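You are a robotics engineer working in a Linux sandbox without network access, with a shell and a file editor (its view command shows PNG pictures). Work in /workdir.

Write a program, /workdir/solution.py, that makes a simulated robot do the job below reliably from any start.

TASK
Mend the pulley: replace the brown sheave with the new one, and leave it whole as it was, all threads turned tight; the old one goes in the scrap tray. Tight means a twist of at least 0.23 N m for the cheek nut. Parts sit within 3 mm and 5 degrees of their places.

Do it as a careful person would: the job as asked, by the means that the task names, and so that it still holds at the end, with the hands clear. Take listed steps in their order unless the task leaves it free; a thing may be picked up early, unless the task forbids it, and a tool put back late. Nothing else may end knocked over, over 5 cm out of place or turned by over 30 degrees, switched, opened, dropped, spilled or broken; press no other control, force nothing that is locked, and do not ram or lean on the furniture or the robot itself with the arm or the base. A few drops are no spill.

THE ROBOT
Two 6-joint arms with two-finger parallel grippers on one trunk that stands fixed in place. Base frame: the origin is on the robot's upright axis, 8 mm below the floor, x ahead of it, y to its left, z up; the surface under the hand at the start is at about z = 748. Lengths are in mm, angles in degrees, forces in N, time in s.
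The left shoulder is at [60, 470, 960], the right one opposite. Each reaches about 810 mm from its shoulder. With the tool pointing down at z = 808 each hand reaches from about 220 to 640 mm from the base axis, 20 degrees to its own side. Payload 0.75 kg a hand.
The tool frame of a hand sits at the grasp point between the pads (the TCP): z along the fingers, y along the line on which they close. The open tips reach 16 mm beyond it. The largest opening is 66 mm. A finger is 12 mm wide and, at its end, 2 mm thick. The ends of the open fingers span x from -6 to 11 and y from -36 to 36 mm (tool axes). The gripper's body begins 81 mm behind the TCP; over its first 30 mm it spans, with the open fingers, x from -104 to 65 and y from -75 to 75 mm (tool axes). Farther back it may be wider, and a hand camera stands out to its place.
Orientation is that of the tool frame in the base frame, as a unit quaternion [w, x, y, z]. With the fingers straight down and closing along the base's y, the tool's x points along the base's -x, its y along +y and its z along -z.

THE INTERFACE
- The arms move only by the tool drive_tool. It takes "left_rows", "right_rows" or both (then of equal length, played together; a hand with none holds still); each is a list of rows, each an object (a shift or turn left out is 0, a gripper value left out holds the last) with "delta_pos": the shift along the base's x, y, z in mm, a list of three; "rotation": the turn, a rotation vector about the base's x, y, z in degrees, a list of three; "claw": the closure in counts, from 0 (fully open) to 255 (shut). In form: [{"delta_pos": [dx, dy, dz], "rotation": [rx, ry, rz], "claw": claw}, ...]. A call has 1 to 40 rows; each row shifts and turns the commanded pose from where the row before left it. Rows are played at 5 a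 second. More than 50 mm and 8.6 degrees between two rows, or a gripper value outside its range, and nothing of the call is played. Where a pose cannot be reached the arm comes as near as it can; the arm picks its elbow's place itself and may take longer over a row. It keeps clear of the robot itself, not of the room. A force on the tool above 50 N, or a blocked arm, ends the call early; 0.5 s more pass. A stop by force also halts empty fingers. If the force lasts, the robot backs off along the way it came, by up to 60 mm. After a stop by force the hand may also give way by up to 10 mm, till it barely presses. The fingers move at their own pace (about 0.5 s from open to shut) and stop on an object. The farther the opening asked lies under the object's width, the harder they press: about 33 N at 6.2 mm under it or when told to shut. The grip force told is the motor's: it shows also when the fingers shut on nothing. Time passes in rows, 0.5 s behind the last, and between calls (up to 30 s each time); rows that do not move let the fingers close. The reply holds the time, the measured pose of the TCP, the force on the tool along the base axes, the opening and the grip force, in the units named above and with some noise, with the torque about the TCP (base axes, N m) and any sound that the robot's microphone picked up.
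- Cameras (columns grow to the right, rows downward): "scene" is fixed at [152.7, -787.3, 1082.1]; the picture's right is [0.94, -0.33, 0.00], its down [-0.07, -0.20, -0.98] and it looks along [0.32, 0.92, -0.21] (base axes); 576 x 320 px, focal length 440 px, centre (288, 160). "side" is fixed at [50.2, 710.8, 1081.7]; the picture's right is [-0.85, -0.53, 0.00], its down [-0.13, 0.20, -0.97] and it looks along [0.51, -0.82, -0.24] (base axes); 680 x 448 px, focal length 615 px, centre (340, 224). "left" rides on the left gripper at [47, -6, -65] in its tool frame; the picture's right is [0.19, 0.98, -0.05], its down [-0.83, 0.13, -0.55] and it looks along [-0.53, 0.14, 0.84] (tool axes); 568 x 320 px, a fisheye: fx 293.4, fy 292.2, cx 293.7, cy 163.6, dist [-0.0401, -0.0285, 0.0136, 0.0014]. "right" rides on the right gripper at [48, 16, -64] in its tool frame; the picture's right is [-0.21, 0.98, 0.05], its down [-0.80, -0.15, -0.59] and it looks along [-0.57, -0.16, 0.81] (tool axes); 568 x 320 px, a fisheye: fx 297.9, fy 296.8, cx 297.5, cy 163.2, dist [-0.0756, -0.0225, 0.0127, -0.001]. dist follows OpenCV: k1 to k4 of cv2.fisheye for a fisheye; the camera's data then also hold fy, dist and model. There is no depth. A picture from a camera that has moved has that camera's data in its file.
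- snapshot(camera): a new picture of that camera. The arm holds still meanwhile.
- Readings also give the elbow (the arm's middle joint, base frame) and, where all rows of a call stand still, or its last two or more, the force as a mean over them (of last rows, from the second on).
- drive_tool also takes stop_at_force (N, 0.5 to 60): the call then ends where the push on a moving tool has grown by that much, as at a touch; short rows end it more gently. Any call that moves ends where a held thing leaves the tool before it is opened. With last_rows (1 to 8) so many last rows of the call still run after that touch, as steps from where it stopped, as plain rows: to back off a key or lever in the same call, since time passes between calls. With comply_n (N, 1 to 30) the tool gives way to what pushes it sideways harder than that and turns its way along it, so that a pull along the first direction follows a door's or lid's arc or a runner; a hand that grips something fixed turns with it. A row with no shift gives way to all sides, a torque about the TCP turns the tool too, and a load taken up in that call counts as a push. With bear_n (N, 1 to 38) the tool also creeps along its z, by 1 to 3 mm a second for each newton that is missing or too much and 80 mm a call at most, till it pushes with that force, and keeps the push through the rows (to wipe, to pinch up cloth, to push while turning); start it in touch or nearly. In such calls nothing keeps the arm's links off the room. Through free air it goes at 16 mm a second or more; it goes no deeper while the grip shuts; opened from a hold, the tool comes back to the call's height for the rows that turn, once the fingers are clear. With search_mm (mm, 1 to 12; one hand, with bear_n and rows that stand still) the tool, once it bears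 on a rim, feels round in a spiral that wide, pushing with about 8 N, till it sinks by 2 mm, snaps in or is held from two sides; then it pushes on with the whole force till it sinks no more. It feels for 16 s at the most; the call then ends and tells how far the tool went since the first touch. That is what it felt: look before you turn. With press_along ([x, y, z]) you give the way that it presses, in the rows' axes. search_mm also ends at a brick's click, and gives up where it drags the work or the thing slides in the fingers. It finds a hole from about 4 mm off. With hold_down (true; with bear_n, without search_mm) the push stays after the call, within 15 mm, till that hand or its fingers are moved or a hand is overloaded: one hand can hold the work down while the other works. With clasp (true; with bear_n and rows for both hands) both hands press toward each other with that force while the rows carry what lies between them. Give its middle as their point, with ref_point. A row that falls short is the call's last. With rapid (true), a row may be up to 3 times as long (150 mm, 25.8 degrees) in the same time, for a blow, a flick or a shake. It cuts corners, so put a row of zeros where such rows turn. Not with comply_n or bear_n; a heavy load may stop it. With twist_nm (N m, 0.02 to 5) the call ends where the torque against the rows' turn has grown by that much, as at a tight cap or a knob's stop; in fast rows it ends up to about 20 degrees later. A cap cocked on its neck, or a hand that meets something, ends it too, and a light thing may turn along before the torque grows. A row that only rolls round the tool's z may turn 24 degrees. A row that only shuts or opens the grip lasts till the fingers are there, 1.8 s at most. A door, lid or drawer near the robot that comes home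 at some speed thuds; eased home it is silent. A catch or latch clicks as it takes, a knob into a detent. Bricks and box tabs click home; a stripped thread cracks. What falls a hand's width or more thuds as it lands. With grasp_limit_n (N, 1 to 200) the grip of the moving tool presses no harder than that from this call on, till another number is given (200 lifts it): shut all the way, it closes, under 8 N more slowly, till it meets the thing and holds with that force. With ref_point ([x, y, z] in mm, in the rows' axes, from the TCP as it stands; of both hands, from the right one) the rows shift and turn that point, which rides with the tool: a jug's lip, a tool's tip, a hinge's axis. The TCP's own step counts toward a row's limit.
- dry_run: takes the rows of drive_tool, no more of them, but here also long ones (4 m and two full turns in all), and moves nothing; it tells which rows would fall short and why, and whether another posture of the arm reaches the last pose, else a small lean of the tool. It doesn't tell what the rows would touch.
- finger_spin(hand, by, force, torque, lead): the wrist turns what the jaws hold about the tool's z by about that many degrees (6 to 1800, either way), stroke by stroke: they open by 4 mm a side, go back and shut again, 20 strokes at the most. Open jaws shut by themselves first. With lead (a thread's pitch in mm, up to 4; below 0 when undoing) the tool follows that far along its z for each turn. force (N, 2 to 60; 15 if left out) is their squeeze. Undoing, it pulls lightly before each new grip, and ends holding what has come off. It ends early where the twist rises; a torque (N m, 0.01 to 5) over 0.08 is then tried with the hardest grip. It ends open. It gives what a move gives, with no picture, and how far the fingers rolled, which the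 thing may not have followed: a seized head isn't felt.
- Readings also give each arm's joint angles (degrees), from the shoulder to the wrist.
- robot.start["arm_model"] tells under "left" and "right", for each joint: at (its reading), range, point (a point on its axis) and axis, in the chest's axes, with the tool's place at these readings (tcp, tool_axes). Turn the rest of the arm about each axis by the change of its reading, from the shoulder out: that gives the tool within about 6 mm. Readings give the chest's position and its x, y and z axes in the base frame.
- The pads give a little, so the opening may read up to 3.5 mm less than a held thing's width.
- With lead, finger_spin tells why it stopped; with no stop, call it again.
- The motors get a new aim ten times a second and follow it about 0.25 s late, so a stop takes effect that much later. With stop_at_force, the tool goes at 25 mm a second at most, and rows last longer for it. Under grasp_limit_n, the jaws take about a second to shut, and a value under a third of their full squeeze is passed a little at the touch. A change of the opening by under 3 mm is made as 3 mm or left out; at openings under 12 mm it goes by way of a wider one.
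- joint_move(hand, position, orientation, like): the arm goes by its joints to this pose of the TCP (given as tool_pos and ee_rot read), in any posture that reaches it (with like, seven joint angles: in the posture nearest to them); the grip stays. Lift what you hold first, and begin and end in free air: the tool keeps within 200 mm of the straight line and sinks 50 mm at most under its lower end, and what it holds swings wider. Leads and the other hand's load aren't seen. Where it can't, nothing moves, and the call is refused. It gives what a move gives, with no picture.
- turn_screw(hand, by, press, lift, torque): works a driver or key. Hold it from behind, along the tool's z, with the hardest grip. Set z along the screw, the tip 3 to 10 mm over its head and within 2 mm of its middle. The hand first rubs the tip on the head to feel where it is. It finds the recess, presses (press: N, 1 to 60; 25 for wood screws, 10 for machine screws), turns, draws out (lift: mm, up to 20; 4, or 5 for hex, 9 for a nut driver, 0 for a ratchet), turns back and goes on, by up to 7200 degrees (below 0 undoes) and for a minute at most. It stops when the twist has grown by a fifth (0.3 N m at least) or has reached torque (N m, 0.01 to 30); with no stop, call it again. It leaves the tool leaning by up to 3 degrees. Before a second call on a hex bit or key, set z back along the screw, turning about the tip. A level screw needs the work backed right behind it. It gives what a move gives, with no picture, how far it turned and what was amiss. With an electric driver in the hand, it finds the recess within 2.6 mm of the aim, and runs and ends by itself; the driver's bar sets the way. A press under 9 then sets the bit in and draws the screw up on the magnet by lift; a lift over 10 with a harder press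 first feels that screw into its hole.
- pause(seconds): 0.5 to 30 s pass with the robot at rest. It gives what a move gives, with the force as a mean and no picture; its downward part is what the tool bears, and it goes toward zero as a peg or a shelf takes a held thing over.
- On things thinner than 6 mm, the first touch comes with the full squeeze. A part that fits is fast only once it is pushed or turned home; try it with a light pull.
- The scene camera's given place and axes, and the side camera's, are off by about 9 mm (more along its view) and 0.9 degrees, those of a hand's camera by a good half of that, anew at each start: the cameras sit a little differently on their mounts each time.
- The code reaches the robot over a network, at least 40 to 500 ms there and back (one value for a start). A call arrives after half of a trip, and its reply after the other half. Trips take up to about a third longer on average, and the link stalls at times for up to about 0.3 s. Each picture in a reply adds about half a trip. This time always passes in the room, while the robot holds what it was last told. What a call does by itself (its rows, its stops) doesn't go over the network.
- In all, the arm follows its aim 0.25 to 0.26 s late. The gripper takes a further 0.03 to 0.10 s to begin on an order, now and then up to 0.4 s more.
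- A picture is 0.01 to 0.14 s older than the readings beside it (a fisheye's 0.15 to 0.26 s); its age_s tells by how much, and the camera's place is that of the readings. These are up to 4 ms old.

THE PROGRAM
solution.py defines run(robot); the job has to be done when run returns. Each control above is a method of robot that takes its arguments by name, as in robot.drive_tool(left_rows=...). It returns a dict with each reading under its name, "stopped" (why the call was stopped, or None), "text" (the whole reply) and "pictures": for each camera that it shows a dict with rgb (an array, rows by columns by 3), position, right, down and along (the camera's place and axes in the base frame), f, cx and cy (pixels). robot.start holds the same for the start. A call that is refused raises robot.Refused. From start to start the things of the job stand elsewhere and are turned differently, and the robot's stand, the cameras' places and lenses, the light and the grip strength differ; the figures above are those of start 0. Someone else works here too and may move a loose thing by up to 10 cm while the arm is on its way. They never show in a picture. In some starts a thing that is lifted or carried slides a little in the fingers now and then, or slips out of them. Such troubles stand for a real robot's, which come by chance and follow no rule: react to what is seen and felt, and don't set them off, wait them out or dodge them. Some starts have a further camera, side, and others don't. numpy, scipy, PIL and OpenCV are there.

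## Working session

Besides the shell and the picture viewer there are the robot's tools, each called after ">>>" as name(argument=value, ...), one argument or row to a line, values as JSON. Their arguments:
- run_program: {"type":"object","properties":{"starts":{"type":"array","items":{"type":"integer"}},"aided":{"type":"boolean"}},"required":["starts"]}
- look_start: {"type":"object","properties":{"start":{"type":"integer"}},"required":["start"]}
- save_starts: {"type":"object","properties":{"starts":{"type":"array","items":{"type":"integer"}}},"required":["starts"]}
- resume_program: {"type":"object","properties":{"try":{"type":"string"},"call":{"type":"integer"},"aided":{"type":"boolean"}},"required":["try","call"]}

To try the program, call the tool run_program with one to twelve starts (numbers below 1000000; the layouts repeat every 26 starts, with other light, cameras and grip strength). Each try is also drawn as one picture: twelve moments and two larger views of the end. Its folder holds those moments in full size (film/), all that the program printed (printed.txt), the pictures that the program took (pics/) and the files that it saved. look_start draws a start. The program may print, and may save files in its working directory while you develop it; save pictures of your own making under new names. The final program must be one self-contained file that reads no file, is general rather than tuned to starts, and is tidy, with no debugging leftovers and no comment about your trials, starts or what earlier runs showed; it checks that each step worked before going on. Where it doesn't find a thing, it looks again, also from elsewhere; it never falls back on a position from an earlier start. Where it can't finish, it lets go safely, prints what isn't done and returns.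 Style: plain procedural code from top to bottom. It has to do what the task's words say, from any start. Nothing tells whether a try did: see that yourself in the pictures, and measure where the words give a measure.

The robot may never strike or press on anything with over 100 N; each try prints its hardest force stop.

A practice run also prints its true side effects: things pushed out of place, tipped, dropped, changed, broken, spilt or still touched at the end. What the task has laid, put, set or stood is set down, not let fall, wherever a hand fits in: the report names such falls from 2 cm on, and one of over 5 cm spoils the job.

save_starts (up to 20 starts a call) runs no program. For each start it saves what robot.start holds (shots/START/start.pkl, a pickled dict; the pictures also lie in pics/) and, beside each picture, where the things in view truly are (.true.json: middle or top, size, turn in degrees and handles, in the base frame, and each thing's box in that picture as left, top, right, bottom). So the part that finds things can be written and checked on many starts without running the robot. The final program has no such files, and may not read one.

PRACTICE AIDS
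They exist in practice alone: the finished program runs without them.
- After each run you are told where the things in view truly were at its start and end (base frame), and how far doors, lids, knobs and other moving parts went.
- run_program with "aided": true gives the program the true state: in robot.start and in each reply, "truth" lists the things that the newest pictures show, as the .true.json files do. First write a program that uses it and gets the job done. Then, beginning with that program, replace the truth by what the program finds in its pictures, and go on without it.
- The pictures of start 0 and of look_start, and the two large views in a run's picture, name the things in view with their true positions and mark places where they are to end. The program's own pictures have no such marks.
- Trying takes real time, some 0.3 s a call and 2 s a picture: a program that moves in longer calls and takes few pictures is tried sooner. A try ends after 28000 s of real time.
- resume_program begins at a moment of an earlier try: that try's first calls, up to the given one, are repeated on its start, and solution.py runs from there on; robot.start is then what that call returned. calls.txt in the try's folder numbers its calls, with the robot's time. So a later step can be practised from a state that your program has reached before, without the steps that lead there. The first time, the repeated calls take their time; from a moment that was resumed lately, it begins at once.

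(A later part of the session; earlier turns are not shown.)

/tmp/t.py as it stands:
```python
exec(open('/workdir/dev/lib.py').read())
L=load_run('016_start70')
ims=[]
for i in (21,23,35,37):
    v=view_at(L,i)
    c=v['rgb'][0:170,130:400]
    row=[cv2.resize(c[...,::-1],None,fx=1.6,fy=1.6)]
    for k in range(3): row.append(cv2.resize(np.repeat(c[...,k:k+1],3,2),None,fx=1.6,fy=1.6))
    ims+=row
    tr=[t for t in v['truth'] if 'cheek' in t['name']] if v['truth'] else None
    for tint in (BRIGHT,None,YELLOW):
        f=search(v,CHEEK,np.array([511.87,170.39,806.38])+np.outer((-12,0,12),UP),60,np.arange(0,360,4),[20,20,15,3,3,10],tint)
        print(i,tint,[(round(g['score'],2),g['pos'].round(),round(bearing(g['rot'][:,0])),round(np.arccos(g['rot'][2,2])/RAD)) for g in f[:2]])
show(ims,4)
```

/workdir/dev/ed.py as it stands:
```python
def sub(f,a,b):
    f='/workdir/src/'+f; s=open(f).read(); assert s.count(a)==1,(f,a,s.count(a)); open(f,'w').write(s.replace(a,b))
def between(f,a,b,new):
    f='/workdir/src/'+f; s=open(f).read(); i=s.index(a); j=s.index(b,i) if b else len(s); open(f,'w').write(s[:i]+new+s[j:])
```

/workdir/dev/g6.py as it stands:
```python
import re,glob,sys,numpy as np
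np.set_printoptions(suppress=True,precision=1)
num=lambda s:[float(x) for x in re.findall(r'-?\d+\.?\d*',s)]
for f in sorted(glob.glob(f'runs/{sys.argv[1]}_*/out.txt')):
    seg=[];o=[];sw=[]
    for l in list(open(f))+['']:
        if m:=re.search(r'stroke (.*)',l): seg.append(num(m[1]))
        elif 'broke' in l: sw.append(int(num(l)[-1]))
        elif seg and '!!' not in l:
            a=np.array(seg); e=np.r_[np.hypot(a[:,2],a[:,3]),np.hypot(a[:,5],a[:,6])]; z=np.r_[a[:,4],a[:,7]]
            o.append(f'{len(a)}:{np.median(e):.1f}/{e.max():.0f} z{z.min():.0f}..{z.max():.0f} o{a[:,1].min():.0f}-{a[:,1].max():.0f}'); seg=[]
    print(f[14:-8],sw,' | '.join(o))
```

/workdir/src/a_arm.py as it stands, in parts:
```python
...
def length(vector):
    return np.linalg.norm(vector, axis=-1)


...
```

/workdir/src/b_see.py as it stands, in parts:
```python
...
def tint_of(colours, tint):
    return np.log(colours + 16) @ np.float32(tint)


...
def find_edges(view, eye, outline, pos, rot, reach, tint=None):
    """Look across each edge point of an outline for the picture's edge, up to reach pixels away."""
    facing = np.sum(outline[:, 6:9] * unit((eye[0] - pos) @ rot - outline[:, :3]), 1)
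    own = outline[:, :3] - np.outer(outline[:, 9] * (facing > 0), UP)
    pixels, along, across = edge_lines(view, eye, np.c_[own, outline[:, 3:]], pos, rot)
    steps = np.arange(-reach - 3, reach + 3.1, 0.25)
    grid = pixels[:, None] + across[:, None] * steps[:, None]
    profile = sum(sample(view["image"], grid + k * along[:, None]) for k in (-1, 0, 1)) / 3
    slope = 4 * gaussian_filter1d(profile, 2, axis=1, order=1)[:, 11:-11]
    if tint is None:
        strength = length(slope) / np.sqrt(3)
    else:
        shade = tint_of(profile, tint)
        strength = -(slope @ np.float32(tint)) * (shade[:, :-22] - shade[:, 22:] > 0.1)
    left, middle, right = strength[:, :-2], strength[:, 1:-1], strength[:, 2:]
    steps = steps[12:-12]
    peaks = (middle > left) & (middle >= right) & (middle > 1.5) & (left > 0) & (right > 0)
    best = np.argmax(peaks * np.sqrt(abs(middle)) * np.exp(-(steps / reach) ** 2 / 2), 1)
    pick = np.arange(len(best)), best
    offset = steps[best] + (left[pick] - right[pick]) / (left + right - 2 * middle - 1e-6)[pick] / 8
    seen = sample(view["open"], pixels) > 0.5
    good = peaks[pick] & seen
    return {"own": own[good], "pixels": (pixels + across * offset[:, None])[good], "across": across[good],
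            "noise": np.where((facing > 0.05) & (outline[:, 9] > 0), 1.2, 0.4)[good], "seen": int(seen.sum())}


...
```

```bash
cd /workdir && python3 - <<'E'
import sys; sys.path.insert(0,'dev')
from ed import *
sub('b_see.py','''    if tint is None:
        strength = length(slope) / np.sqrt(3)
    else:
        shade = tint_of(profile, tint)
        strength = -(slope @ np.float32(tint)) * (shade[:, :-22] - shade[:, 22:] > 0.1)
''','''    strength = length(slope) / np.sqrt(3)
    if tint is not None:
        shade = tint_of(profile, tint)
        glare = np.minimum(profile[:, :-22, 1], profile[:, 22:, 1]) > 215
        strength = np.where(glare, strength, -(slope @ np.float32(tint)) * (shade[:, :-22] - shade[:, 22:] > 0.1))
''')
sub('b_see.py','''    """Look across each edge point of an outline for the picture's edge, up to reach pixels away."""
''','''    """Look across each edge point of an outline for the picture's edge, up to reach pixels away.

    With a tint, only edges count where the inside has more of it, except in glare.
    """
''')
E
python3 /tmp/t.py | grep '1.0, 0.0'; sed -n '19,60p' runs/016_start53/out.txt | cut -c1-200; echo; sed -n '180,205p' runs/016_start61/out.txt | cut -c1-200
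```

```text
21 (0.0, 1.0, 0.0) [(np.float64(0.81), array([511., 166., 806.]), -91, 1), (np.float64(0.81), array([511., 166., 806.]), -90, 1)]
23 (0.0, 1.0, 0.0) [(np.float64(0.89), array([513., 171., 805.]), -90, 1), (np.float64(0.88), array([515., 172., 802.]), -90, 1)]
35 (0.0, 1.0, 0.0) [(np.float64(0.83), array([510., 166., 807.]), -91, 2), (np.float64(0.83), array([510., 166., 808.]), -90, 2)]
37 (0.0, 1.0, 0.0) [(np.float64(0.93), array([512., 171., 806.]), -90, 1), (np.float64(0.93), array([512., 171., 806.]), -90, 1)]
[43] view left 8 (0.82 [435. 29. 826.])
[43] calibrated 18 0.94 [445.37 38.4 830.09] -70.89 [-0.8 -0. -0.3 0.8 0.7 -2.7 8.1 3.1 -2.2 -0.4 -0.2 -0.3] [ 0.1 -0.4 0.1 0.4 -1.4 3.3 1.8 4.4 -6.8 -0.3 0.2 -0.5]
[56] spot lower sheave [317.37 -13.6 753.09] 11.66
[56] spot upper cheek [411.37 238.4 753.09] 13.86
[56] spot upper sheave [303.37 70.4 753.09] 11.4
[56] spot divider [403.37 320.4 753.09] 13.44
[56] spot nut by the eye [343.37 -83.6 753.09] 4.08
[56] spot nut over the sheaves [349.37 166.4 753.09] 5.3
[56] ===== undo 123.9
[56] truth pulley frame (((452.0 6.0 806.0) -71.0 0))
[56] truth lifting eye (((477.0 -67.0 800.0) -71.0 0))
[58] pulley right 0.91 0.92 [ 0.34 0.31 -0.14] -0.04
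[60] nut nut by the eye -50 (0.85 0.14 18.24)
[62] nut nut by the eye 50 (0.92 -0.35 17.81)
[62] truth cheek nut (((441.0 37.0 833.0) -71.0 0) ((467.0 -39.0 833.0) -71.0 0))
[70] broke 0.06 16.1 120
[72] stroke 0.15 16.8 [0.7 0.9 0. ] [-0.9 0.5 0.5]
[74] stroke 0.65 16.8 [-0.6 0.4 0.4] [-0.5 -0.1 0.4]
[76] stroke 1.15 16.8 [0. 0.2 1.7] [-0.4 1.2 1. ]
[78] stroke 1.65 16.8 [-0.4 -0.5 -1.3] [ 0.3 0.4 -1.9]
[80] stroke 2.15 16.8 [0.5 0.2 0.5] [-0.2 0.8 -0. ]
[82] stroke 2.65 16.8 [-0. -0. -0.3] [-0. 0.5 0.2]
[84] stroke 3.15 16.8 [ 0.2 0.4 -0.1] [-0.1 0.6 0.1]
[86] stroke 3.65 16.8 [ 0.1 -0.7 -0.7] [-0.4 -0. -0.6]
[88] stroke 4.15 16.8 [ 1.4 -0.2 0.1] [-1. 0.7 -0.2]
[90] stroke 4.65 16.8 [-0.7 -1.3 -0.2] [-0.1 -0.2 -0.5]
[92] stroke 5.15 16.8 [ 0.6 -0.8 -0.1] [-0.4 -0.1 -0.6]
[94] stroke 5.65 16.8 [ 0.5 -0.1 -1. ] [ 0.1 0.1 -1.2]
[96] stroke 6.15 16.8 [-0. -0.8 -1.2] [-0. -0.3 -1.3]
[98] stroke 6.65 16.8 [ 1.3 -0.7 -0.4] [-0.3 0.6 -0.2]
[100] stroke 7.15 16.8 [0.6 0.3 0.9] [-0.1 0.7 0.5]
[102] stroke 7.65 16.8 [ 1. -0.5 -0.6] [-1.1 0.3 -0.9]
[104] stroke 8.15 16.8 [-0.1 -0.6 0.1] [-0.6 0.4 0.1]
[106] stroke 8.65 16.6 [-0. 0.3 1.4] [-0.3 0.7 1.2]
[108] stroke 9.15 16.8 [ 1.4 0.2 -0.8] [-0.3 0.2 1.4]
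[110] stroke 9.65 14.7 [-0.4 -0.4 0.6] [ 2.3 -1.2 1.8]
[112] stroke 10.15 16.6 [ 0.7 -1. 0.5] [-0.7 1.9 0.7]
[114] stroke 10.65 14.5 [0.7 0.1 0.7] [ 1.3 -1.1 0.6]
[117] pulley right 0.91 0.91 [ 0.52 1.05 -0.17] -0.31
[119] nut nut by the eye -50 (0.46 -3.57 50.37)
[121] nut nut by the eye 50 (0.44 -3.31 6.8)
[123] nut nut by the eye 0 (0.46 -3.31 32.24)

[433] part upper sheave left 10 0.73 1.0 [ 0.2 -0.7 -0.1] [ 0. -0.] 0.7 1.72
[440] take upper sheave left [ 0.6 0.6 -0.2] 54.2 lean 0.0 roll 0.1
[443] hold upper sheave 0.71 0.83 [ 1.86 0.61 -6.51] [-0.73 1.8 0.01] 54.2
[461] sink [0.6 0.1 1. ] 3.0
[462] hold upper sheave 0.7 0.83 [-0. 0.12 -0.02] [-0.39 -0.02 0. ] 54.2
[462] put upper sheave pulley 0.98 0.98 0.39 799.0
[465] pulley left 0.79 0.62 [ 0.4 0.31 -0.02] -0.57
[465] seated upper sheave 0.7 0.8 [ 1. 0.5 -1.1]
[465] ===== on upper cheek 803.2
[465] truth pulley frame (((459.0 70.0 795.0) -103.0 0))
[465] truth lifting eye (((439.0 -4.0 789.0) -109.0 1))
[467] pulley left 0.84 0.56 [-0.82 -0.7 -0.14] 0.97
[469] part upper cheek left 25 0.9 1.0 [-1. -0.3 1.9] [-0.03 0.05] 0.9 6.08
[472] part upper cheek left 10 0.72 0.78 [-1.3 0.4 4.4] [-0. 0.] 0.85 2.94
[479] take upper cheek left [-0. 0.8 -0.5] 15.6 lean 5.57 roll -92.9
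[481] !! drive_tool {'stopped': 'stopped in row 3 (left hand): the force on the tool passed its limit at 50 N (the readings are from after the stop); the commanded pose i
[483] hold upper cheek 0.74 0.56 [ 0.91 0.36 -0.58] [ 0.69 -0.63 -0.23] 15.6
[492] sink [ 1.6 -1.2 17.3] 3.0
[493] wiggle 1.0 [ 0.2 -1.5 18.1]
[494] wiggle 1.8 [ 0.1 -2.1 18.1]
[495] wiggle 2.6 [ 1.5 -1.3 17.8]
[496] wiggle 3.5 [ 0.6 -1.1 18. ]
[497] wiggle 5.0 [ 2. -1. 17.4]
[498] wiggle 2.0 [ 0.7 -1. 18. ]
[499] wiggle 3.5 [ 1.5 -2. 17.3]
[500] hold upper cheek 0.74 0.56 [-1.55 -0.07 3.73] [ 1.69 4.52 -0.31] 15.6
```

```bash
cd /workdir && python3 - <<'E'
import pickle
L=pickle.load(open('/workdir/runs/016_start53/log.pkl','rb'))
for i in range(104,117):
    l=L[i]; r=l[2]
    if l[0]=='snapshot': continue
    print(i,l[0],len(l[1].get('right_rows',[])),r['clock'],r['right_tool_pos'],r['right_opening'],r['right_grasp_force'],r['right_wrist_force'],{k:v for k,v in r.items() if not k.startswith(('left','right','chest')) and k not in('text','pictures','clock','truth','stopped')},[ (t['name'],t.get('middle') or t.get('top')) for t in r.get('truth') or [] if 'nut' in t['name']])
E
grep -n 'spot\|cheek' runs/016_start61/out.txt | cut -c1-160 | head -40; sed -n '205,225p' runs/016_start61/out.txt | cut -c1-200
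```

```text
104 drive_tool 9 262.6 [468.6, -42.1, 854.2] 16.8 9.5 [-22.8, -20.0, 0.5] {} [('cheek nut', None), ('cheek nut', None)]
105 drive_tool 10 265.3 [470.4, -43.0, 856.0] 24.6 0.0 [-19.2, -25.3, -2.0] {} [('cheek nut', None), ('cheek nut', None)]
106 drive_tool 9 268.0 [468.9, -41.8, 855.8] 16.6 9.8 [-23.5, -20.2, -0.2] {} [('cheek nut', None), ('cheek nut', None)]
107 drive_tool 10 270.9 [471.8, -43.1, 854.3] 24.6 0.0 [-20.3, -24.1, -1.3] {} [('cheek nut', None), ('cheek nut', None)]
108 drive_tool 9 273.7 [468.9, -42.3, 856.4] 16.8 10.0 [-22.4, -19.4, -0.6] {} [('cheek nut', None), ('cheek nut', None)]
109 drive_tool 10 276.4 [470.0, -43.7, 856.1] 24.6 0.1 [-20.3, -23.6, -0.8] {} [('cheek nut', None), ('cheek nut', None)]
110 drive_tool 9 279.2 [471.5, -43.7, 856.8] 14.7 0.7 [-21.5, -20.4, -0.8] {} [('cheek nut', None), ('cheek nut', None)]
111 drive_tool 10 282.1 [471.1, -44.3, 856.0] 24.6 0.0 [-17.4, -20.3, -0.5] {} [('cheek nut', None), ('cheek nut', None)]
112 drive_tool 9 284.9 [468.5, -40.6, 855.7] 16.6 9.3 [-23.2, -19.4, 0.2] {} [('cheek nut', None), ('cheek nut', None)]
113 drive_tool 10 287.8 [471.1, -43.2, 856.2] 24.6 0.2 [-20.2, -24.3, -0.9] {} [('cheek nut', None), ('cheek nut', None)]
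114 drive_tool 9 290.6 [470.5, -43.6, 855.6] 14.5 0.2 [-22.6, -20.3, -1.0] {} [('cheek nut', None), ('cheek nut', None)]
115 drive_tool 1 291.8 [470.5, -43.7, 855.5] 24.6 0.0 [-22.1, -20.0, -1.6] {} [('cheek nut', None), ('cheek nut', None)]
116 drive_tool 16 295.9 [419.6, -18.5, 916.5] 66.0 0.0 [20.9, 25.4, 1.2] {} [('cheek nut', None), ('cheek nut', None)]
21:[58] spot lower sheave [301.9 31.33 744.52] 17.09
22:[58] spot upper cheek [659.9 371.33 744.52] 40.95
23:[58] spot upper sheave [311.9 131.33 744.52] 8.71
24:[58] spot divider [455.9 243.33 744.52] 13.33
25:[58] spot nut by the eye [365.9 239.33 744.52] 6.61
26:[58] spot nut over the sheaves [363.9 159.33 744.52] 7.77
32:[63] truth cheek nut (((466.0 103.0 824.0) 121.0 0) ((447.0 25.0 822.0) -104.0 0))
58:[118] truth cheek nut (((467.0 103.0 824.0) 122.0 0) ((448.0 25.0 831.0) -22.0 0))
70:[143] truth cheek nut (((467.0 103.0 824.0) 122.0 0) ((367.0 243.0 749.0) -4.0 0))
96:[197] ===== off cheek 464.6
100:[209] take upper cheek left [-0.1 -0. -0.7] 15.6 lean 3.0 roll -57.1
102:[213] hold upper cheek 0.78 0.56 [ 0.21 0.59 -0.6 ] [ 0.28 -0.85 -0.81] 15.6
106:[219] put upper cheek bench -1.56 -1.56 0.42 495.9
107:[222] part upper cheek left 15 0.85 1.0 [ 3.7 -0.3 -6.5] [-0.02 0.08] 0.85 8.02
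133:[275] spot lower sheave [301.9 31.33 744.52] 17.07
188:[465] ===== on upper cheek 803.2
192:[469] part upper cheek left 25 0.9 1.0 [-1. -0.3 1.9] [-0.03 0.05] 0.9 6.08
193:[472] part upper cheek left 10 0.72 0.78 [-1.3 0.4 4.4] [-0. 0.] 0.85 2.94
194:[479] take upper cheek left [-0. 0.8 -0.5] 15.6 lean 5.57 roll -92.9
196:[483] hold upper cheek 0.74 0.56 [ 0.91 0.36 -0.58] [ 0.69 -0.63 -0.23] 15.6
205:[500] hold upper cheek 0.74 0.56 [-1.55 -0.07 3.73] [ 1.69 4.52 -0.31] 15.6
206:[500] put upper cheek pulley 20.74 17.01 4.42 865.5
207:[503] hold upper cheek 0.77 0.55 [1.14 0.18 0.11] [-0.18 0.75 0.05] 15.6
209:[519] hold upper cheek 0.68 0.55 [ 0. -0.02 -0.37] [ 0.63 -0.6 -0.03] 15.6
210:[519] put upper cheek pulley -0.42 -0.42 0.88 883.7
212:[522] seated upper cheek 0.85 0.75 [-0.2 0.2 -0.1]
229:[553] truth cheek nut (((466.0 102.0 831.0) -133.0 180) ((367.0 243.0 749.0) -4.0 0))
232:[557] truth cheek nut (((466.0 102.0 831.0) -133.0 180) ((367.0 243.0 749.0) -4.0 0))
243:[585] truth cheek nut (((467.0 103.0 823.0) 110.0 180) ((367.0 243.0 749.0) -4.0 0))
283:[717] truth cheek nut (((467.0 102.0 822.0) -141.0 180) ((448.0 24.0 831.0) -15.0 0))
286:[721] truth cheek nut (((467.0 102.0 822.0) -141.0 180) ((448.0 24.0 831.0) -15.0 0))
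307:[769] truth cheek nut (((466.0 102.0 822.0) -140.0 180) ((447.0 24.0 822.0) 11.0 0))
329:[817] truth cheek nut (((468.0 102.0 822.0) -141.0 180) ((447.0 24.0 822.0) -23.0 0))
332:[821] truth cheek nut (((468.0 102.0 822.0) -141.0 180) ((447.0 24.0 822.0) -23.0 0))
[500] hold upper cheek 0.74 0.56 [-1.55 -0.07 3.73] [ 1.69 4.52 -0.31] 15.6
[500] put upper cheek pulley 20.74 17.01 4.42 865.5
[503] hold upper cheek 0.77 0.55 [1.14 0.18 0.11] [-0.18 0.75 0.05] 15.6
[518] sink [ 0.1 0.1 -0.4] 3.0
[519] hold upper cheek 0.68 0.55 [ 0. -0.02 -0.37] [ 0.63 -0.6 -0.03] 15.6
[519] put upper cheek pulley -0.42 -0.42 0.88 883.7
[522] pulley left 0.89 0.92 [ 0.35 0.82 -0.09] 0.49
[522] seated upper cheek 0.85 0.75 [-0.2 0.2 -0.1]
[522] ===== on nut 889.7
[522] truth pulley frame (((459.0 70.0 795.0) -103.0 0))
[522] truth lifting eye (((419.0 30.0 789.0) 169.0 1))
[524] pulley left 0.88 0.96 [-0.23 -0.1 -0.21] -0.15
[526] part nut over the sheaves left 25 0.94 1.0 [ 2.4 -0.2 -0.1] [-0. 0.] 0.94 -1.91
[529] part nut over the sheaves left 10 0.94 1.0 [-0.3 -0.3 0.3] [-0. 0.] 0.94 -1.06
[534] take nut over the sheaves left [-0.4 0.2 0.1] 16.4 lean 0.0 roll -9.1
[537] hold nut over the sheaves 0.92 0.66 [-0.67 -0.06 0.54] [-0.11 -0.8 -0.08] 16.4
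[537] pulley left 0.82 0.66 [ 0.25 -0.32 0.24] -0.14
[543] sink [ 0.4 -1. 4.1] 3.0
[544] wiggle 1.0 [-1.1 1.7 1.1]
[547] sink [-0. -0.1 0.9] 3.0
[548] hold nut over the sheaves 0.92 0.66 [ 0.05 -0.01 -0.01] [-0.09 -0.12 -0.02] 16.4
```

```bash
cd /workdir && python3 dev/st.py 016 | head -80; grep -h 'stroke' runs/01[3-6]_*/out.txt | awk '$4<16.0' | wc -l; grep 'stroke' runs/01[3-6]_*/out.txt | awk '$4<16.0' | head -40
```

```text
brown0 11 [-0.15 -0.13 -0.02  0.22]
brown1 11 [0.41 0.41 0.53 0.69]
hold divider 33 [0.59 0.72 0.81 0.94] [-2.15 -0.76  0.23  2.73] [-2.01 -1.29 -0.46  1.41] [-2.09 -1.68 -0.87  1.2 ]
hold lower sheave 19 [0.62 0.71 0.78 0.84] [-3.18 -1.99 -0.09  2.47] [-5.89 -1.54 -0.11  1.71] [-2.37 -1.87 -0.44  1.89]
hold new sheave 23 [0.59 0.62 0.78 0.94] [-0.67 -0.23  0.07  3.01] [-3.74 -1.02 -0.11  0.62] [-2.07 -1.93 -0.51  2.76]
hold nut 65 [0.75 0.86 0.92 0.92] [-1.6  -0.8  -0.01  1.48] [-3.11 -0.91 -0.01  3.4 ] [-4.4  -2.2  -0.69  5.16]
hold upper cheek 35 [0.66 0.69 0.74 0.84] [-1.76 -1.16  0.    1.61] [-0.95 -0.58 -0.18  3.73] [-1.02 -0.79 -0.18  4.52]
hold upper sheave 33 [0.65 0.66 0.73 0.84] [-1.75 -0.9   0.04  2.44] [-6.51 -1.37 -0.12  0.93] [-2.56 -1.89 -0.28  2.81]
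part divider 33 [0.75 0.77 0.84 0.94]
part lower sheave 35 [0.57 0.65 0.73 0.82]
part new sheave 39 [0.22 0.26 0.84 0.96]
part nut 98 [0.25 0.92 0.94 0.94]
part upper cheek 33 [0.67 0.74 0.85 0.97]
part upper sheave 33 [0.57 0.63 0.76 0.9 ]
pulley 401 [0.65 0.79 0.91 0.97]
put divider pulley 11 [-1.07 -1.02 -0.78  0.29]
put lower sheave tray 11 [-2.87 -2.58 -0.14  2.49]
put new sheave pulley 11 [-0.26  0.13  0.77  1.91]
put nut pulley 23 [-1.45 -0.2   0.85  2.78]
put upper cheek pulley 12 [-1.84 -0.61 -0.27 20.74]
put upper sheave pulley 11 [-1.52 -0.84 -0.22  0.98]
seated divider 13 [0.91 0.91 0.93 0.94] [-1.8 -1.4 -1.   0.2]
seated new sheave 17 [0.17 0.23 0.8  0.92] [-9.7  -8.38  0.3   4.1 ]
seated upper cheek 11 [0.74 0.76 0.8  0.86] [-1.3 -1.  -0.3  0.3]
seated upper sheave 11 [0.69 0.7  0.74 0.8 ] [-1.6 -1.5 -0.5  0.8]
take divider 24 [-1.6  -0.84  0.25  4.2 ] [54.3 54.4 54.6 65.9]
take lower sheave 19 [-1.4  -1.12 -0.4   1.5 ] [54.2 54.2 54.3 54.8]
take new sheave 12 [-1.   -0.78 -0.25  0.5 ] [54.2  54.22 54.55 54.8 ]
take nut 52 [-1.6 -1.  -0.   7.6] [16.2 16.3 16.4 66. ]
take upper cheek 22 [-1.3  -0.89 -0.1   1.3 ] [15.4 15.4 15.5 15.6]
take upper sheave 22 [-1.1  -0.74  0.2   2.7 ] [54.2 54.2 54.4 55.8]
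tight 21 [-0.01  0.    0.02  0.04] [0.38 0.41 0.5  0.68]
wiggle 99 [1.  1.  1.8 5. ]
9
runs/015_start54/out.txt:[684] stroke -0.11 13.6 [6.8 4.6 6.3] [-1.7 0.7 -1.4]
runs/015_start54/out.txt:[765] stroke 0.37 15.0 [ 3.2 -11.2 0.1] [-0.5 -0.1 -2.1]
runs/015_start63/out.txt:[630] stroke -0.17 15.0 [-4.8 -3.2 1.8] [ 0.1 0.4 -1.2]
runs/015_start76/out.txt:[735] stroke 0.21 14.6 [ 1.7 -5.9 5. ] [ 1.6 2.4 -0.9]
runs/016_start53/out.txt:[110] stroke 9.65 14.7 [-0.4 -0.4 0.6] [ 2.3 -1.2 1.8]
runs/016_start53/out.txt:[114] stroke 10.65 14.5 [0.7 0.1 0.7] [ 1.3 -1.1 0.6]
runs/016_start56/out.txt:[90] stroke 11.14 14.5 [ 0.3 -0.2 -0.4] [ 0.4 -0.3 -0.5]
runs/016_start61/out.txt:[164] stroke 10.18 15.2 [ 0.2 -0.2 -0. ] [4.8 3.8 3.2]
runs/016_start61/out.txt:[166] stroke 11.18 14.0 [ 0.9 -0.3 -1.2] [ 0.7 -0.4 -0.8]
```

```bash
cd /workdir && diff dev/src_bak3/f_nuts.py dev/src_bak4/f_nuts.py; diff dev/src_bak3/a_arm.py dev/src_bak4/a_arm.py; for r in 56 61; do grep -B5 -A3 'stroke 1[01].[0-9]* 1[45]' runs/016_start$r/out.txt | cut -c1-150; grep 'hunt' runs/016_start$r/out.txt; echo; done; python3 dev/g6.py 016
```

```text
50c50
<     travel(hand, pos + 22 * UP, axes, W["clear"], 26)
---
>     travel(hand, pos + 22 * UP, axes, W["clear"], AJAR)
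70c70
<         play(hand, [0.0, None] + arc(hand, nut, (height, height), (yaw, last), 6) + [None])
---
>         play(hand, [SHUT, None] + arc(hand, nut, (height, height), (yaw, last), 6) + [None])
74c74
<             play(hand, [26.0] + arc(hand, nut, (height, height), (last, first)) + [None], learn=0.4, rapid=True)
---
>             play(hand, [AJAR] + arc(hand, nut, (height, height), (last, first)) + [None], learn=0.4, rapid=True)
76c76
<             play(hand, [14.5] + arc(hand, nut, (height, higher), (first, last)), rapid=True)
---
>             play(hand, [LIGHT] + arc(hand, nut, (height, higher), (first, last)), rapid=True)
79c79
<         play(hand, [26.0])
---
>         play(hand, [AJAR])
87a88
>     height = min(height, THREAD)
89,90c90,92
<     while height > 0.7:
<         lower = height - PITCH * (yaw - last) / 360
---
>     while True:
>         end = max(last, yaw - 360 * (height - 0.1) / PITCH)
>         lower = height - PITCH * (yaw - end) / 360
92,93c94,97
<         play(hand, [14.5] + arc(hand, nut, (height, lower), (yaw, last)), press=press, rapid=True)
<         _fwd = ARMS[hand]["opening"], (tool(hand)[0] - nut_grip(hand, nut, lower, last)[0]).round(1)  #dev
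---
>         play(hand, [LIGHT] + arc(hand, nut, (height, lower), (yaw, end)), press=press, rapid=True)
>         _fwd = ARMS[hand]["opening"], (tool(hand)[0] - nut_grip(hand, nut, lower, end)[0]).round(1)  #dev
>         if end > last:
>             break
95c99
<         play(hand, [26.0] + arc(hand, nut, (height, height), (last, first)) + [None], learn=0.4, rapid=True)
---
>         play(hand, [AJAR] + arc(hand, nut, (height, height), (last, first)) + [None], learn=0.4, rapid=True)
96a101
>     play(hand, [AJAR])
116c121
<         play(hand, [0.0, None])
---
>         play(hand, [SHUT, None])
124c129
<                 play(hand, [26.0])
---
>                 play(hand, [AJAR])
131,132c136,137
<         play(hand, [26.0] + arc(hand, nut, (0, 0), (first - 60, first)), rapid=True)
<     play(hand, [26.0])
---
>         play(hand, [AJAR] + arc(hand, nut, (0, 0), (first - 60, first)), rapid=True)
>     play(hand, [AJAR])
5d4
< from scipy.optimize import least_squares
21a21
> AJAR, LIGHT, SHUT = 24.5, 14.5, 0.0  # jaw openings round a nut: clear of it, a light grip, the hardest grip
[80] stroke 6.14 16.5 [ 0.1 -0.4 0.3] [ 2. -1.4 0.4]
[82] stroke 7.14 16.5 [ 1.1 0.1 -0.1] [ 1.7 -1.5 -0.1]
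[84] stroke 8.14 16.5 [0.5 0.1 0.5] [ 2. -1.5 0.4]
[86] stroke 9.14 16.8 [ 1.1 -0.7 -0.3] [ 0.7 -1.3 0. ]
[88] stroke 10.14 16.5 [0.7 0.3 0.6] [0.8 1.5 3.5]
[90] stroke 11.14 14.5 [ 0.3 -0.2 -0.4] [ 0.4 -0.3 -0.5]
[93] pulley right 0.94 0.94 [-0.57 -1.28 -0.25] 0.93
[95] nut nut by the eye -50 (0.33 6.69 43.62)
[97] nut nut by the eye 50 (0.38 -0.45 36.56)
[117] hunt nut by the eye 0.91 [ 602.61 -177.79 742.23]
[328] hunt new sheave 0.81 [355.23 129.56 762.89]

[154] stroke 5.18 16.6 [-1. 0.5 -3.6] [-0.4 0.6 -3.2]
[156] stroke 6.18 16.6 [ 0.4 0.2 -1.8] [-0.2 -0.3 -1.9]
[158] stroke 7.18 16.6 [-0.6 0.5 -1.3] [ 0.7 0.7 -1.3]
[160] stroke 8.18 16.6 [-0.1 0.3 -1.3] [ 0.6 0.4 -1.2]
[162] stroke 9.18 16.6 [ 0.9 0.2 -1.3] [1.5 0.3 1.3]
[164] stroke 10.18 15.2 [ 0.2 -0.2 -0. ] [4.8 3.8 3.2]
[166] stroke 11.18 14.0 [ 0.9 -0.3 -1.2] [ 0.7 -0.4 -0.8]
[169] pulley left 0.84 0.96 [-1.3 -1.36 -0.15] 0.21
[171] nut nut over the sheaves -50 (0.38 -0.66 34.83)
[173] nut nut over the sheaves 50 (0.18 -1.32 4.31)
[193] hunt nut over the sheaves 0.85 [455.27 122.81 830.93]

53 [120, 240] 22:0.7/3 z-2..2 o14-17 | 11:1.4/3 z-1..1 o17-17 | 18:2.1/4 z-2..1 o17-17
55 [60, 240] 34:0.9/2 z-2..2 o16-17 | 11:1.1/2 z-2..-0 o16-17 | 9:1.0/2 z-2..1 o16-17 | 36:0.9/3 z-3..2 o16-17
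56 [240, 240] 11:1.3/2 z-3..4 o14-17 | 11:0.6/2 z-1..1 o17-19 | 9:0.6/2 z-1..2 o17-17 | 9:1.2/2 z-1..2 o16-17
57 [60, 240] 42:0.5/2 z-1..2 o16-17 | 11:0.8/2 z-2..0 o16-17 | 9:0.7/1 z-2..-0 o16-17 | 36:1.2/3 z-1..1 o16-17
59 [240, 120] 8:0.7/1 z-2..-0 o17-17 | 14:0.7/2 z-1..1 o16-17 | 18:0.6/1 z-1..1 o17-17 | 9:0.8/1 z-4..0 o17-17
60 [240, 240] 10:0.8/4 z-5..1 o16-17 | 11:0.9/2 z-2..1 o16-17 | 9:1.4/3 z-2..0 o16-17 | 9:0.7/2 z-2..1 o16-16
61 [120, 240] 21:0.7/1 z-1..0 o17-17 | 9:0.9/6 z-4..3 o14-17 | 8:1.0/2 z-3..1 o16-17 | 18:1.7/4 z-3..1 o16-17
62 [120, 240, 240] 18:0.4/1 z-1..2 o17-17 | 9:0.7/1 z-1..0 o16-17 | 3:1.7/3 z-1..0 o16-17 | 9:0.9/2 z-2..-0 o17-17 | 18:1.5/3 z-1..1 o16-17
64 [120, 240, 240] 20:0.9/2 z-2..2 o17-18 | 8:1.0/2 z-2..1 o17-17 | 3:1.2/2 z-0..0 o17-17 | 8:0.7/2 z-1..-0 o17-17 | 18:0.9/2 z-2..1 o17-17
67 [120, 240] 19:1.0/2 z-1..2 o16-17 | 11:0.9/2 z-1..1 o17-17 | 9:0.7/2 z-2..1 o17-17 | 16:0.9/2 z-2..1 o17-17
68 [60, 240] 42:0.8/2 z-2..1 o16-17 | 10:0.6/1 z-2..0 o17-17 | 9:0.6/2 z-2..-0 o16-17 | 35:0.8/2 z-2..2 o17-17
70 [] 
```

```bash
cd /workdir
cat > dev/g7.py <<'E'
import glob,re,sys
for f in sorted(sum((glob.glob(f'/workdir/runs/{r}_*/out.txt') for r in sys.argv[1:]),[])):
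    seq=[]
    for l in open(f):
        m=re.match(r'\[(\d+)\] stroke (\S+) (\S+) \[(.*?)\] \[(.*?)\]',l)
        if 'broke' in l: seq=[l.split()[-1]]
        elif m and seq: seq.append((float(m[2]),float(m[3]),[float(x) for x in m[4].split()],[float(x) for x in m[5].split()]))
        elif seq:
            print(f.split('/')[-2][:3],f.split('/')[-2][9:],seq[0],' | '.join(f"{h:.1f} o{o} z{a[2]:+.1f}>{b[2]:+.1f} xy{(b[0]**2+b[1]**2)**.5:.1f}" for h,o,a,b in seq[1:] if h>8.2)[:230]); seq=[]
E
python3 dev/g7.py 015 016 | grep -v ' 60 [0-9]'
```

```text
015 52 120 8.5 o16.6 z-0.1>-0.1 xy1.4 | 9.0 o16.6 z-0.2>-0.2 xy0.8 | 9.5 o16.6 z-0.0>+0.9 xy1.4 | 10.0 o16.6 z-0.7>+0.6 xy1.3 | 10.5 o16.6 z+0.3>+3.1 xy1.5 | 11.0 o16.8 z-1.2>+0.2 xy1.1
015 53 120 8.6 o16.6 z+1.0>+1.9 xy1.9 | 9.1 o16.6 z+1.4>+1.4 xy1.5 | 9.6 o16.6 z-0.6>+0.9 xy2.1 | 10.1 o16.6 z+0.2>+0.7 xy0.7 | 10.6 o16.8 z-0.3>+0.4 xy1.9
015 53 240 9.2 o16.8 z-0.4>+0.1 xy0.4 | 10.2 o16.6 z-0.3>+2.0 xy2.5 | 11.2 o16.6 z-1.1>+0.1 xy1.5
015 54 240 8.5 o16.8 z-0.6>-0.7 xy0.4 | 9.5 o16.4 z-0.3>-0.4 xy0.4 | 10.5 o16.4 z-0.8>-0.4 xy0.5
015 54 240 8.5 o16.4 z-1.0>-1.4 xy2.8 | 9.5 o16.8 z-0.7>+0.0 xy2.6 | 10.5 o16.4 z-0.8>-0.3 xy2.2 | 11.5 o16.4 z-0.5>+2.5 xy1.5
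015 56 240 9.2 o16.8 z-0.5>-0.2 xy0.9 | 10.2 o16.8 z-0.1>+1.0 xy1.0 | 11.2 o16.8 z-0.2>+2.0 xy0.6
015 56 240 8.2 o16.8 z+0.0>+0.3 xy1.1 | 9.2 o16.5 z+0.3>+0.4 xy1.3 | 10.2 o16.5 z-1.0>-0.2 xy0.9 | 11.2 o16.8 z-0.9>+0.6 xy0.4
015 58 120 8.7 o16.6 z-0.7>-1.1 xy0.3 | 9.2 o16.6 z-0.4>-0.3 xy0.5 | 9.7 o16.6 z-0.2>+0.6 xy0.1 | 10.2 o16.6 z-1.2>-0.5 xy0.7 | 10.7 o16.6 z-0.4>+0.8 xy0.7
015 58 240 8.9 o16.6 z-0.3>-1.1 xy1.6 | 9.9 o16.6 z-2.1>-1.5 xy1.2 | 10.9 o16.6 z-0.9>-0.6 xy1.0
015 59 240 8.5 o16.6 z-1.7>-1.5 xy1.6 | 9.5 o16.6 z-1.5>-0.9 xy1.1 | 10.5 o16.6 z-1.2>+1.6 xy1.3
015 59 120 8.5 o16.6 z-0.3>+0.1 xy2.1 | 9.0 o16.6 z+0.7>+0.6 xy2.2 | 9.5 o16.5 z-0.4>+0.9 xy1.8 | 10.0 o16.6 z+0.0>+0.7 xy0.8 | 10.5 o16.6 z+0.7>+0.8 xy1.0 | 11.0 o16.6 z+0.1>+1.0 xy0.8
015 62 120 8.7 o16.7 z+0.1>-0.2 xy0.5 | 9.2 o16.7 z+0.0>+0.2 xy0.5 | 9.7 o16.7 z-0.3>+0.6 xy0.5 | 10.2 o16.7 z+0.6>+0.9 xy0.6 | 10.7 o16.7 z+0.7>+1.2 xy0.6
015 62 240 8.5 o16.7 z-0.9>-0.7 xy0.4 | 9.5 o16.7 z-1.1>-0.1 xy0.7 | 10.5 o16.7 z-0.4>-0.2 xy0.6
015 63 240 8.4 o16.5 z-0.3>-0.7 xy0.0 | 9.4 o16.5 z-1.0>-0.9 xy1.0 | 10.4 o16.5 z-1.0>-0.8 xy1.4 | 11.4 o16.5 z-0.9>+1.3 xy1.3
015 63 240 8.9 o16.5 z+0.0>+0.1 xy0.5 | 9.9 o16.5 z-1.0>-0.6 xy1.1 | 10.9 o16.5 z-1.8>+0.4 xy0.8
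015 66 120 8.4 o16.8 z+0.0>+0.0 xy0.3 | 8.9 o16.8 z-1.4>-1.3 xy0.8 | 9.4 o16.8 z+0.5>+0.4 xy0.9 | 9.9 o16.8 z-0.9>-0.3 xy0.9 | 10.4 o16.8 z+0.8>+0.7 xy0.6 | 10.9 o16.8 z+1.0>+0.7 xy1.3
015 66 240 8.5 o16.8 z-1.2>-1.1 xy0.4 | 9.5 o16.8 z-1.3>-0.4 xy0.3 | 10.5 o16.8 z-0.9>-0.5 xy0.9
015 69 240 9.0 o16.7 z-1.0>-1.1 xy1.0 | 10.0 o16.7 z-1.1>-1.1 xy1.0 | 11.0 o16.7 z-1.1>-0.7 xy0.5
015 69 120 8.4 o16.7 z-0.3>-0.4 xy2.0 | 8.9 o16.7 z+0.2>-0.1 xy2.2 | 9.4 o16.7 z-0.2>+1.0 xy1.6 | 9.9 o16.7 z+0.3>+0.7 xy2.7 | 10.4 o16.7 z+0.3>+0.8 xy2.3 | 10.9 o16.7 z-1.3>-0.2 xy1.6
015 72 240 8.3 o16.6 z-0.2>-0.3 xy1.3 | 9.3 o16.6 z-0.9>-0.8 xy0.9 | 10.3 o16.3 z-0.9>+1.4 xy2.6 | 11.3 o18.0 z-0.0>+0.3 xy3.9
015 72 240 8.6 o16.6 z-0.3>-0.5 xy0.6 | 9.6 o16.6 z-0.6>-0.0 xy0.6 | 10.6 o16.6 z-0.6>-0.4 xy0.1
015 76 120 8.2 o16.4 z+0.8>+0.4 xy0.8 | 8.7 o16.4 z+1.1>+1.1 xy1.8 | 9.2 o16.4 z-0.3>+0.3 xy1.1 | 9.7 o16.4 z-0.1>+0.2 xy0.4 | 10.2 o16.4 z-1.0>-0.4 xy1.5 | 10.7 o16.4 z-1.3>-0.5 xy1.3
015 76 240 9.2 o16.4 z-0.6>-0.5 xy0.7 | 10.2 o16.4 z-0.7>+0.1 xy0.8 | 11.2 o16.4 z-1.3>-0.7 xy2.6
016 53 120 8.7 o16.6 z+1.4>+1.2 xy0.8 | 9.2 o16.8 z-0.8>+1.4 xy0.4 | 9.7 o14.7 z+0.6>+1.8 xy2.6 | 10.2 o16.6 z+0.5>+0.7 xy2.0 | 10.7 o14.5 z+0.7>+0.6 xy1.7
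016 53 240 9.0 o16.8 z-0.5>+0.1 xy0.4 | 10.0 o16.8 z+0.0>+0.6 xy1.3 | 11.0 o16.6 z-0.7>-0.1 xy3.3
016 55 240 8.4 o16.8 z-0.8>-0.5 xy0.7 | 9.4 o16.4 z-0.5>-0.5 xy0.8 | 10.4 o16.4 z-0.8>-0.8 xy1.1 | 11.4 o16.4 z-1.3>-0.0 xy1.3
016 56 240 9.1 o16.8 z-0.3>+0.0 xy1.5 | 10.1 o16.5 z+0.6>+3.5 xy1.7 | 11.1 o14.5 z-0.4>-0.5 xy0.5
016 56 240 9.0 o16.8 z+0.7>+0.5 xy0.4 | 10.0 o16.8 z+0.6>+0.6 xy1.0 | 11.0 o18.8 z-0.1>-0.2 xy1.9
016 57 240 8.3 o16.4 z-1.1>-1.1 xy0.9 | 9.3 o16.8 z-0.5>+0.2 xy0.1 | 10.3 o16.8 z-0.3>-0.3 xy1.2 | 11.3 o16.8 z-0.5>+0.4 xy1.3
016 59 240 8.3 o16.6 z-1.1>-1.2 xy1.2 | 9.3 o16.6 z-1.0>-0.8 xy0.7 | 10.3 o16.6 z-1.2>-0.4 xy1.1 | 11.3 o16.6 z-1.2>-0.9 xy0.5
016 59 120 8.5 o16.5 z+0.0>+0.5 xy1.3 | 9.0 o16.6 z-0.1>-0.1 xy1.4 | 9.5 o16.6 z+0.1>+0.8 xy1.2 | 10.0 o16.5 z-0.2>+0.7 xy1.0 | 10.5 o16.6 z-0.1>+0.7 xy0.6 | 11.0 o16.6 z-0.2>+0.8 xy0.5
016 61 120 8.6 o16.6 z-0.2>-0.6 xy0.8 | 9.1 o16.6 z-0.2>-0.2 xy0.8 | 9.6 o16.6 z-0.4>-0.3 xy0.7 | 10.1 o16.6 z-0.1>+0.1 xy0.8 | 10.6 o16.6 z-0.0>+0.4 xy0.6
016 61 240 9.2 o16.6 z-1.3>+1.3 xy1.5 | 10.2 o15.2 z-0.0>+3.2 xy6.1 | 11.2 o14.0 z-1.2>-0.8 xy0.8
016 62 120 8.6 o16.7 z+0.3>-0.1 xy0.4 | 9.1 o16.7 z-0.4>-0.2 xy0.5 | 9.6 o16.7 z+0.1>+1.1 xy0.4 | 10.1 o16.7 z+0.9>+1.3 xy0.6 | 10.6 o16.7 z+0.3>+0.6 xy0.3
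016 62 240 8.2 o16.7 z-0.8>-0.9 xy0.4 | 9.2 o16.7 z-1.1>-0.7 xy0.6 | 10.2 o16.7 z-1.2>-0.3 xy0.6 | 11.2 o16.7 z-0.9>-0.5 xy1.0
016 62 240 9.2 o16.3 z-0.4>-0.5 xy2.9 | 10.2 o16.7 z-0.7>-0.9 xy1.8 | 11.2 o16.7 z-1.1>+0.1 xy3.3
016 64 120 8.5 o16.6 z-0.7>-0.9 xy1.9 | 9.0 o16.6 z+0.0>-0.5 xy1.6 | 9.5 o16.6 z-0.9>+0.5 xy1.7 | 10.0 o16.6 z-1.2>+1.8 xy1.3 | 10.5 o16.6 z+0.0>+0.2 xy2.5
016 64 240 8.9 o16.6 z-1.6>-1.0 xy1.2 | 9.9 o16.6 z-1.2>-0.7 xy1.9 | 10.9 o16.6 z-0.6>+0.9 xy0.4
016 64 240 9.2 o16.6 z+0.4>-0.4 xy0.9 | 10.2 o16.6 z-0.3>+0.5 xy2.2 | 11.2 o16.6 z-0.3>-0.3 xy0.5
016 67 120 8.4 o16.3 z+1.3>+1.7 xy1.4 | 8.9 o16.6 z-0.9>-0.1 xy1.1 | 9.4 o16.6 z+0.6>+1.1 xy0.6 | 9.9 o16.6 z-0.9>-0.2 xy1.7 | 10.4 o16.6 z+0.4>+1.0 xy0.7 | 10.9 o16.6 z+0.3>+0.7 xy1.1
016 67 240 8.9 o16.6 z-1.1>-0.9 xy0.5 | 9.9 o16.6 z-0.3>+0.2 xy0.7 | 10.9 o16.6 z-0.3>+0.0 xy0.9
016 68 240 9.0 o16.8 z-1.3>-1.9 xy1.0 | 10.0 o16.8 z-0.5>-0.3 xy0.7 | 11.0 o16.8 z-1.2>-0.8 xy0.2
```

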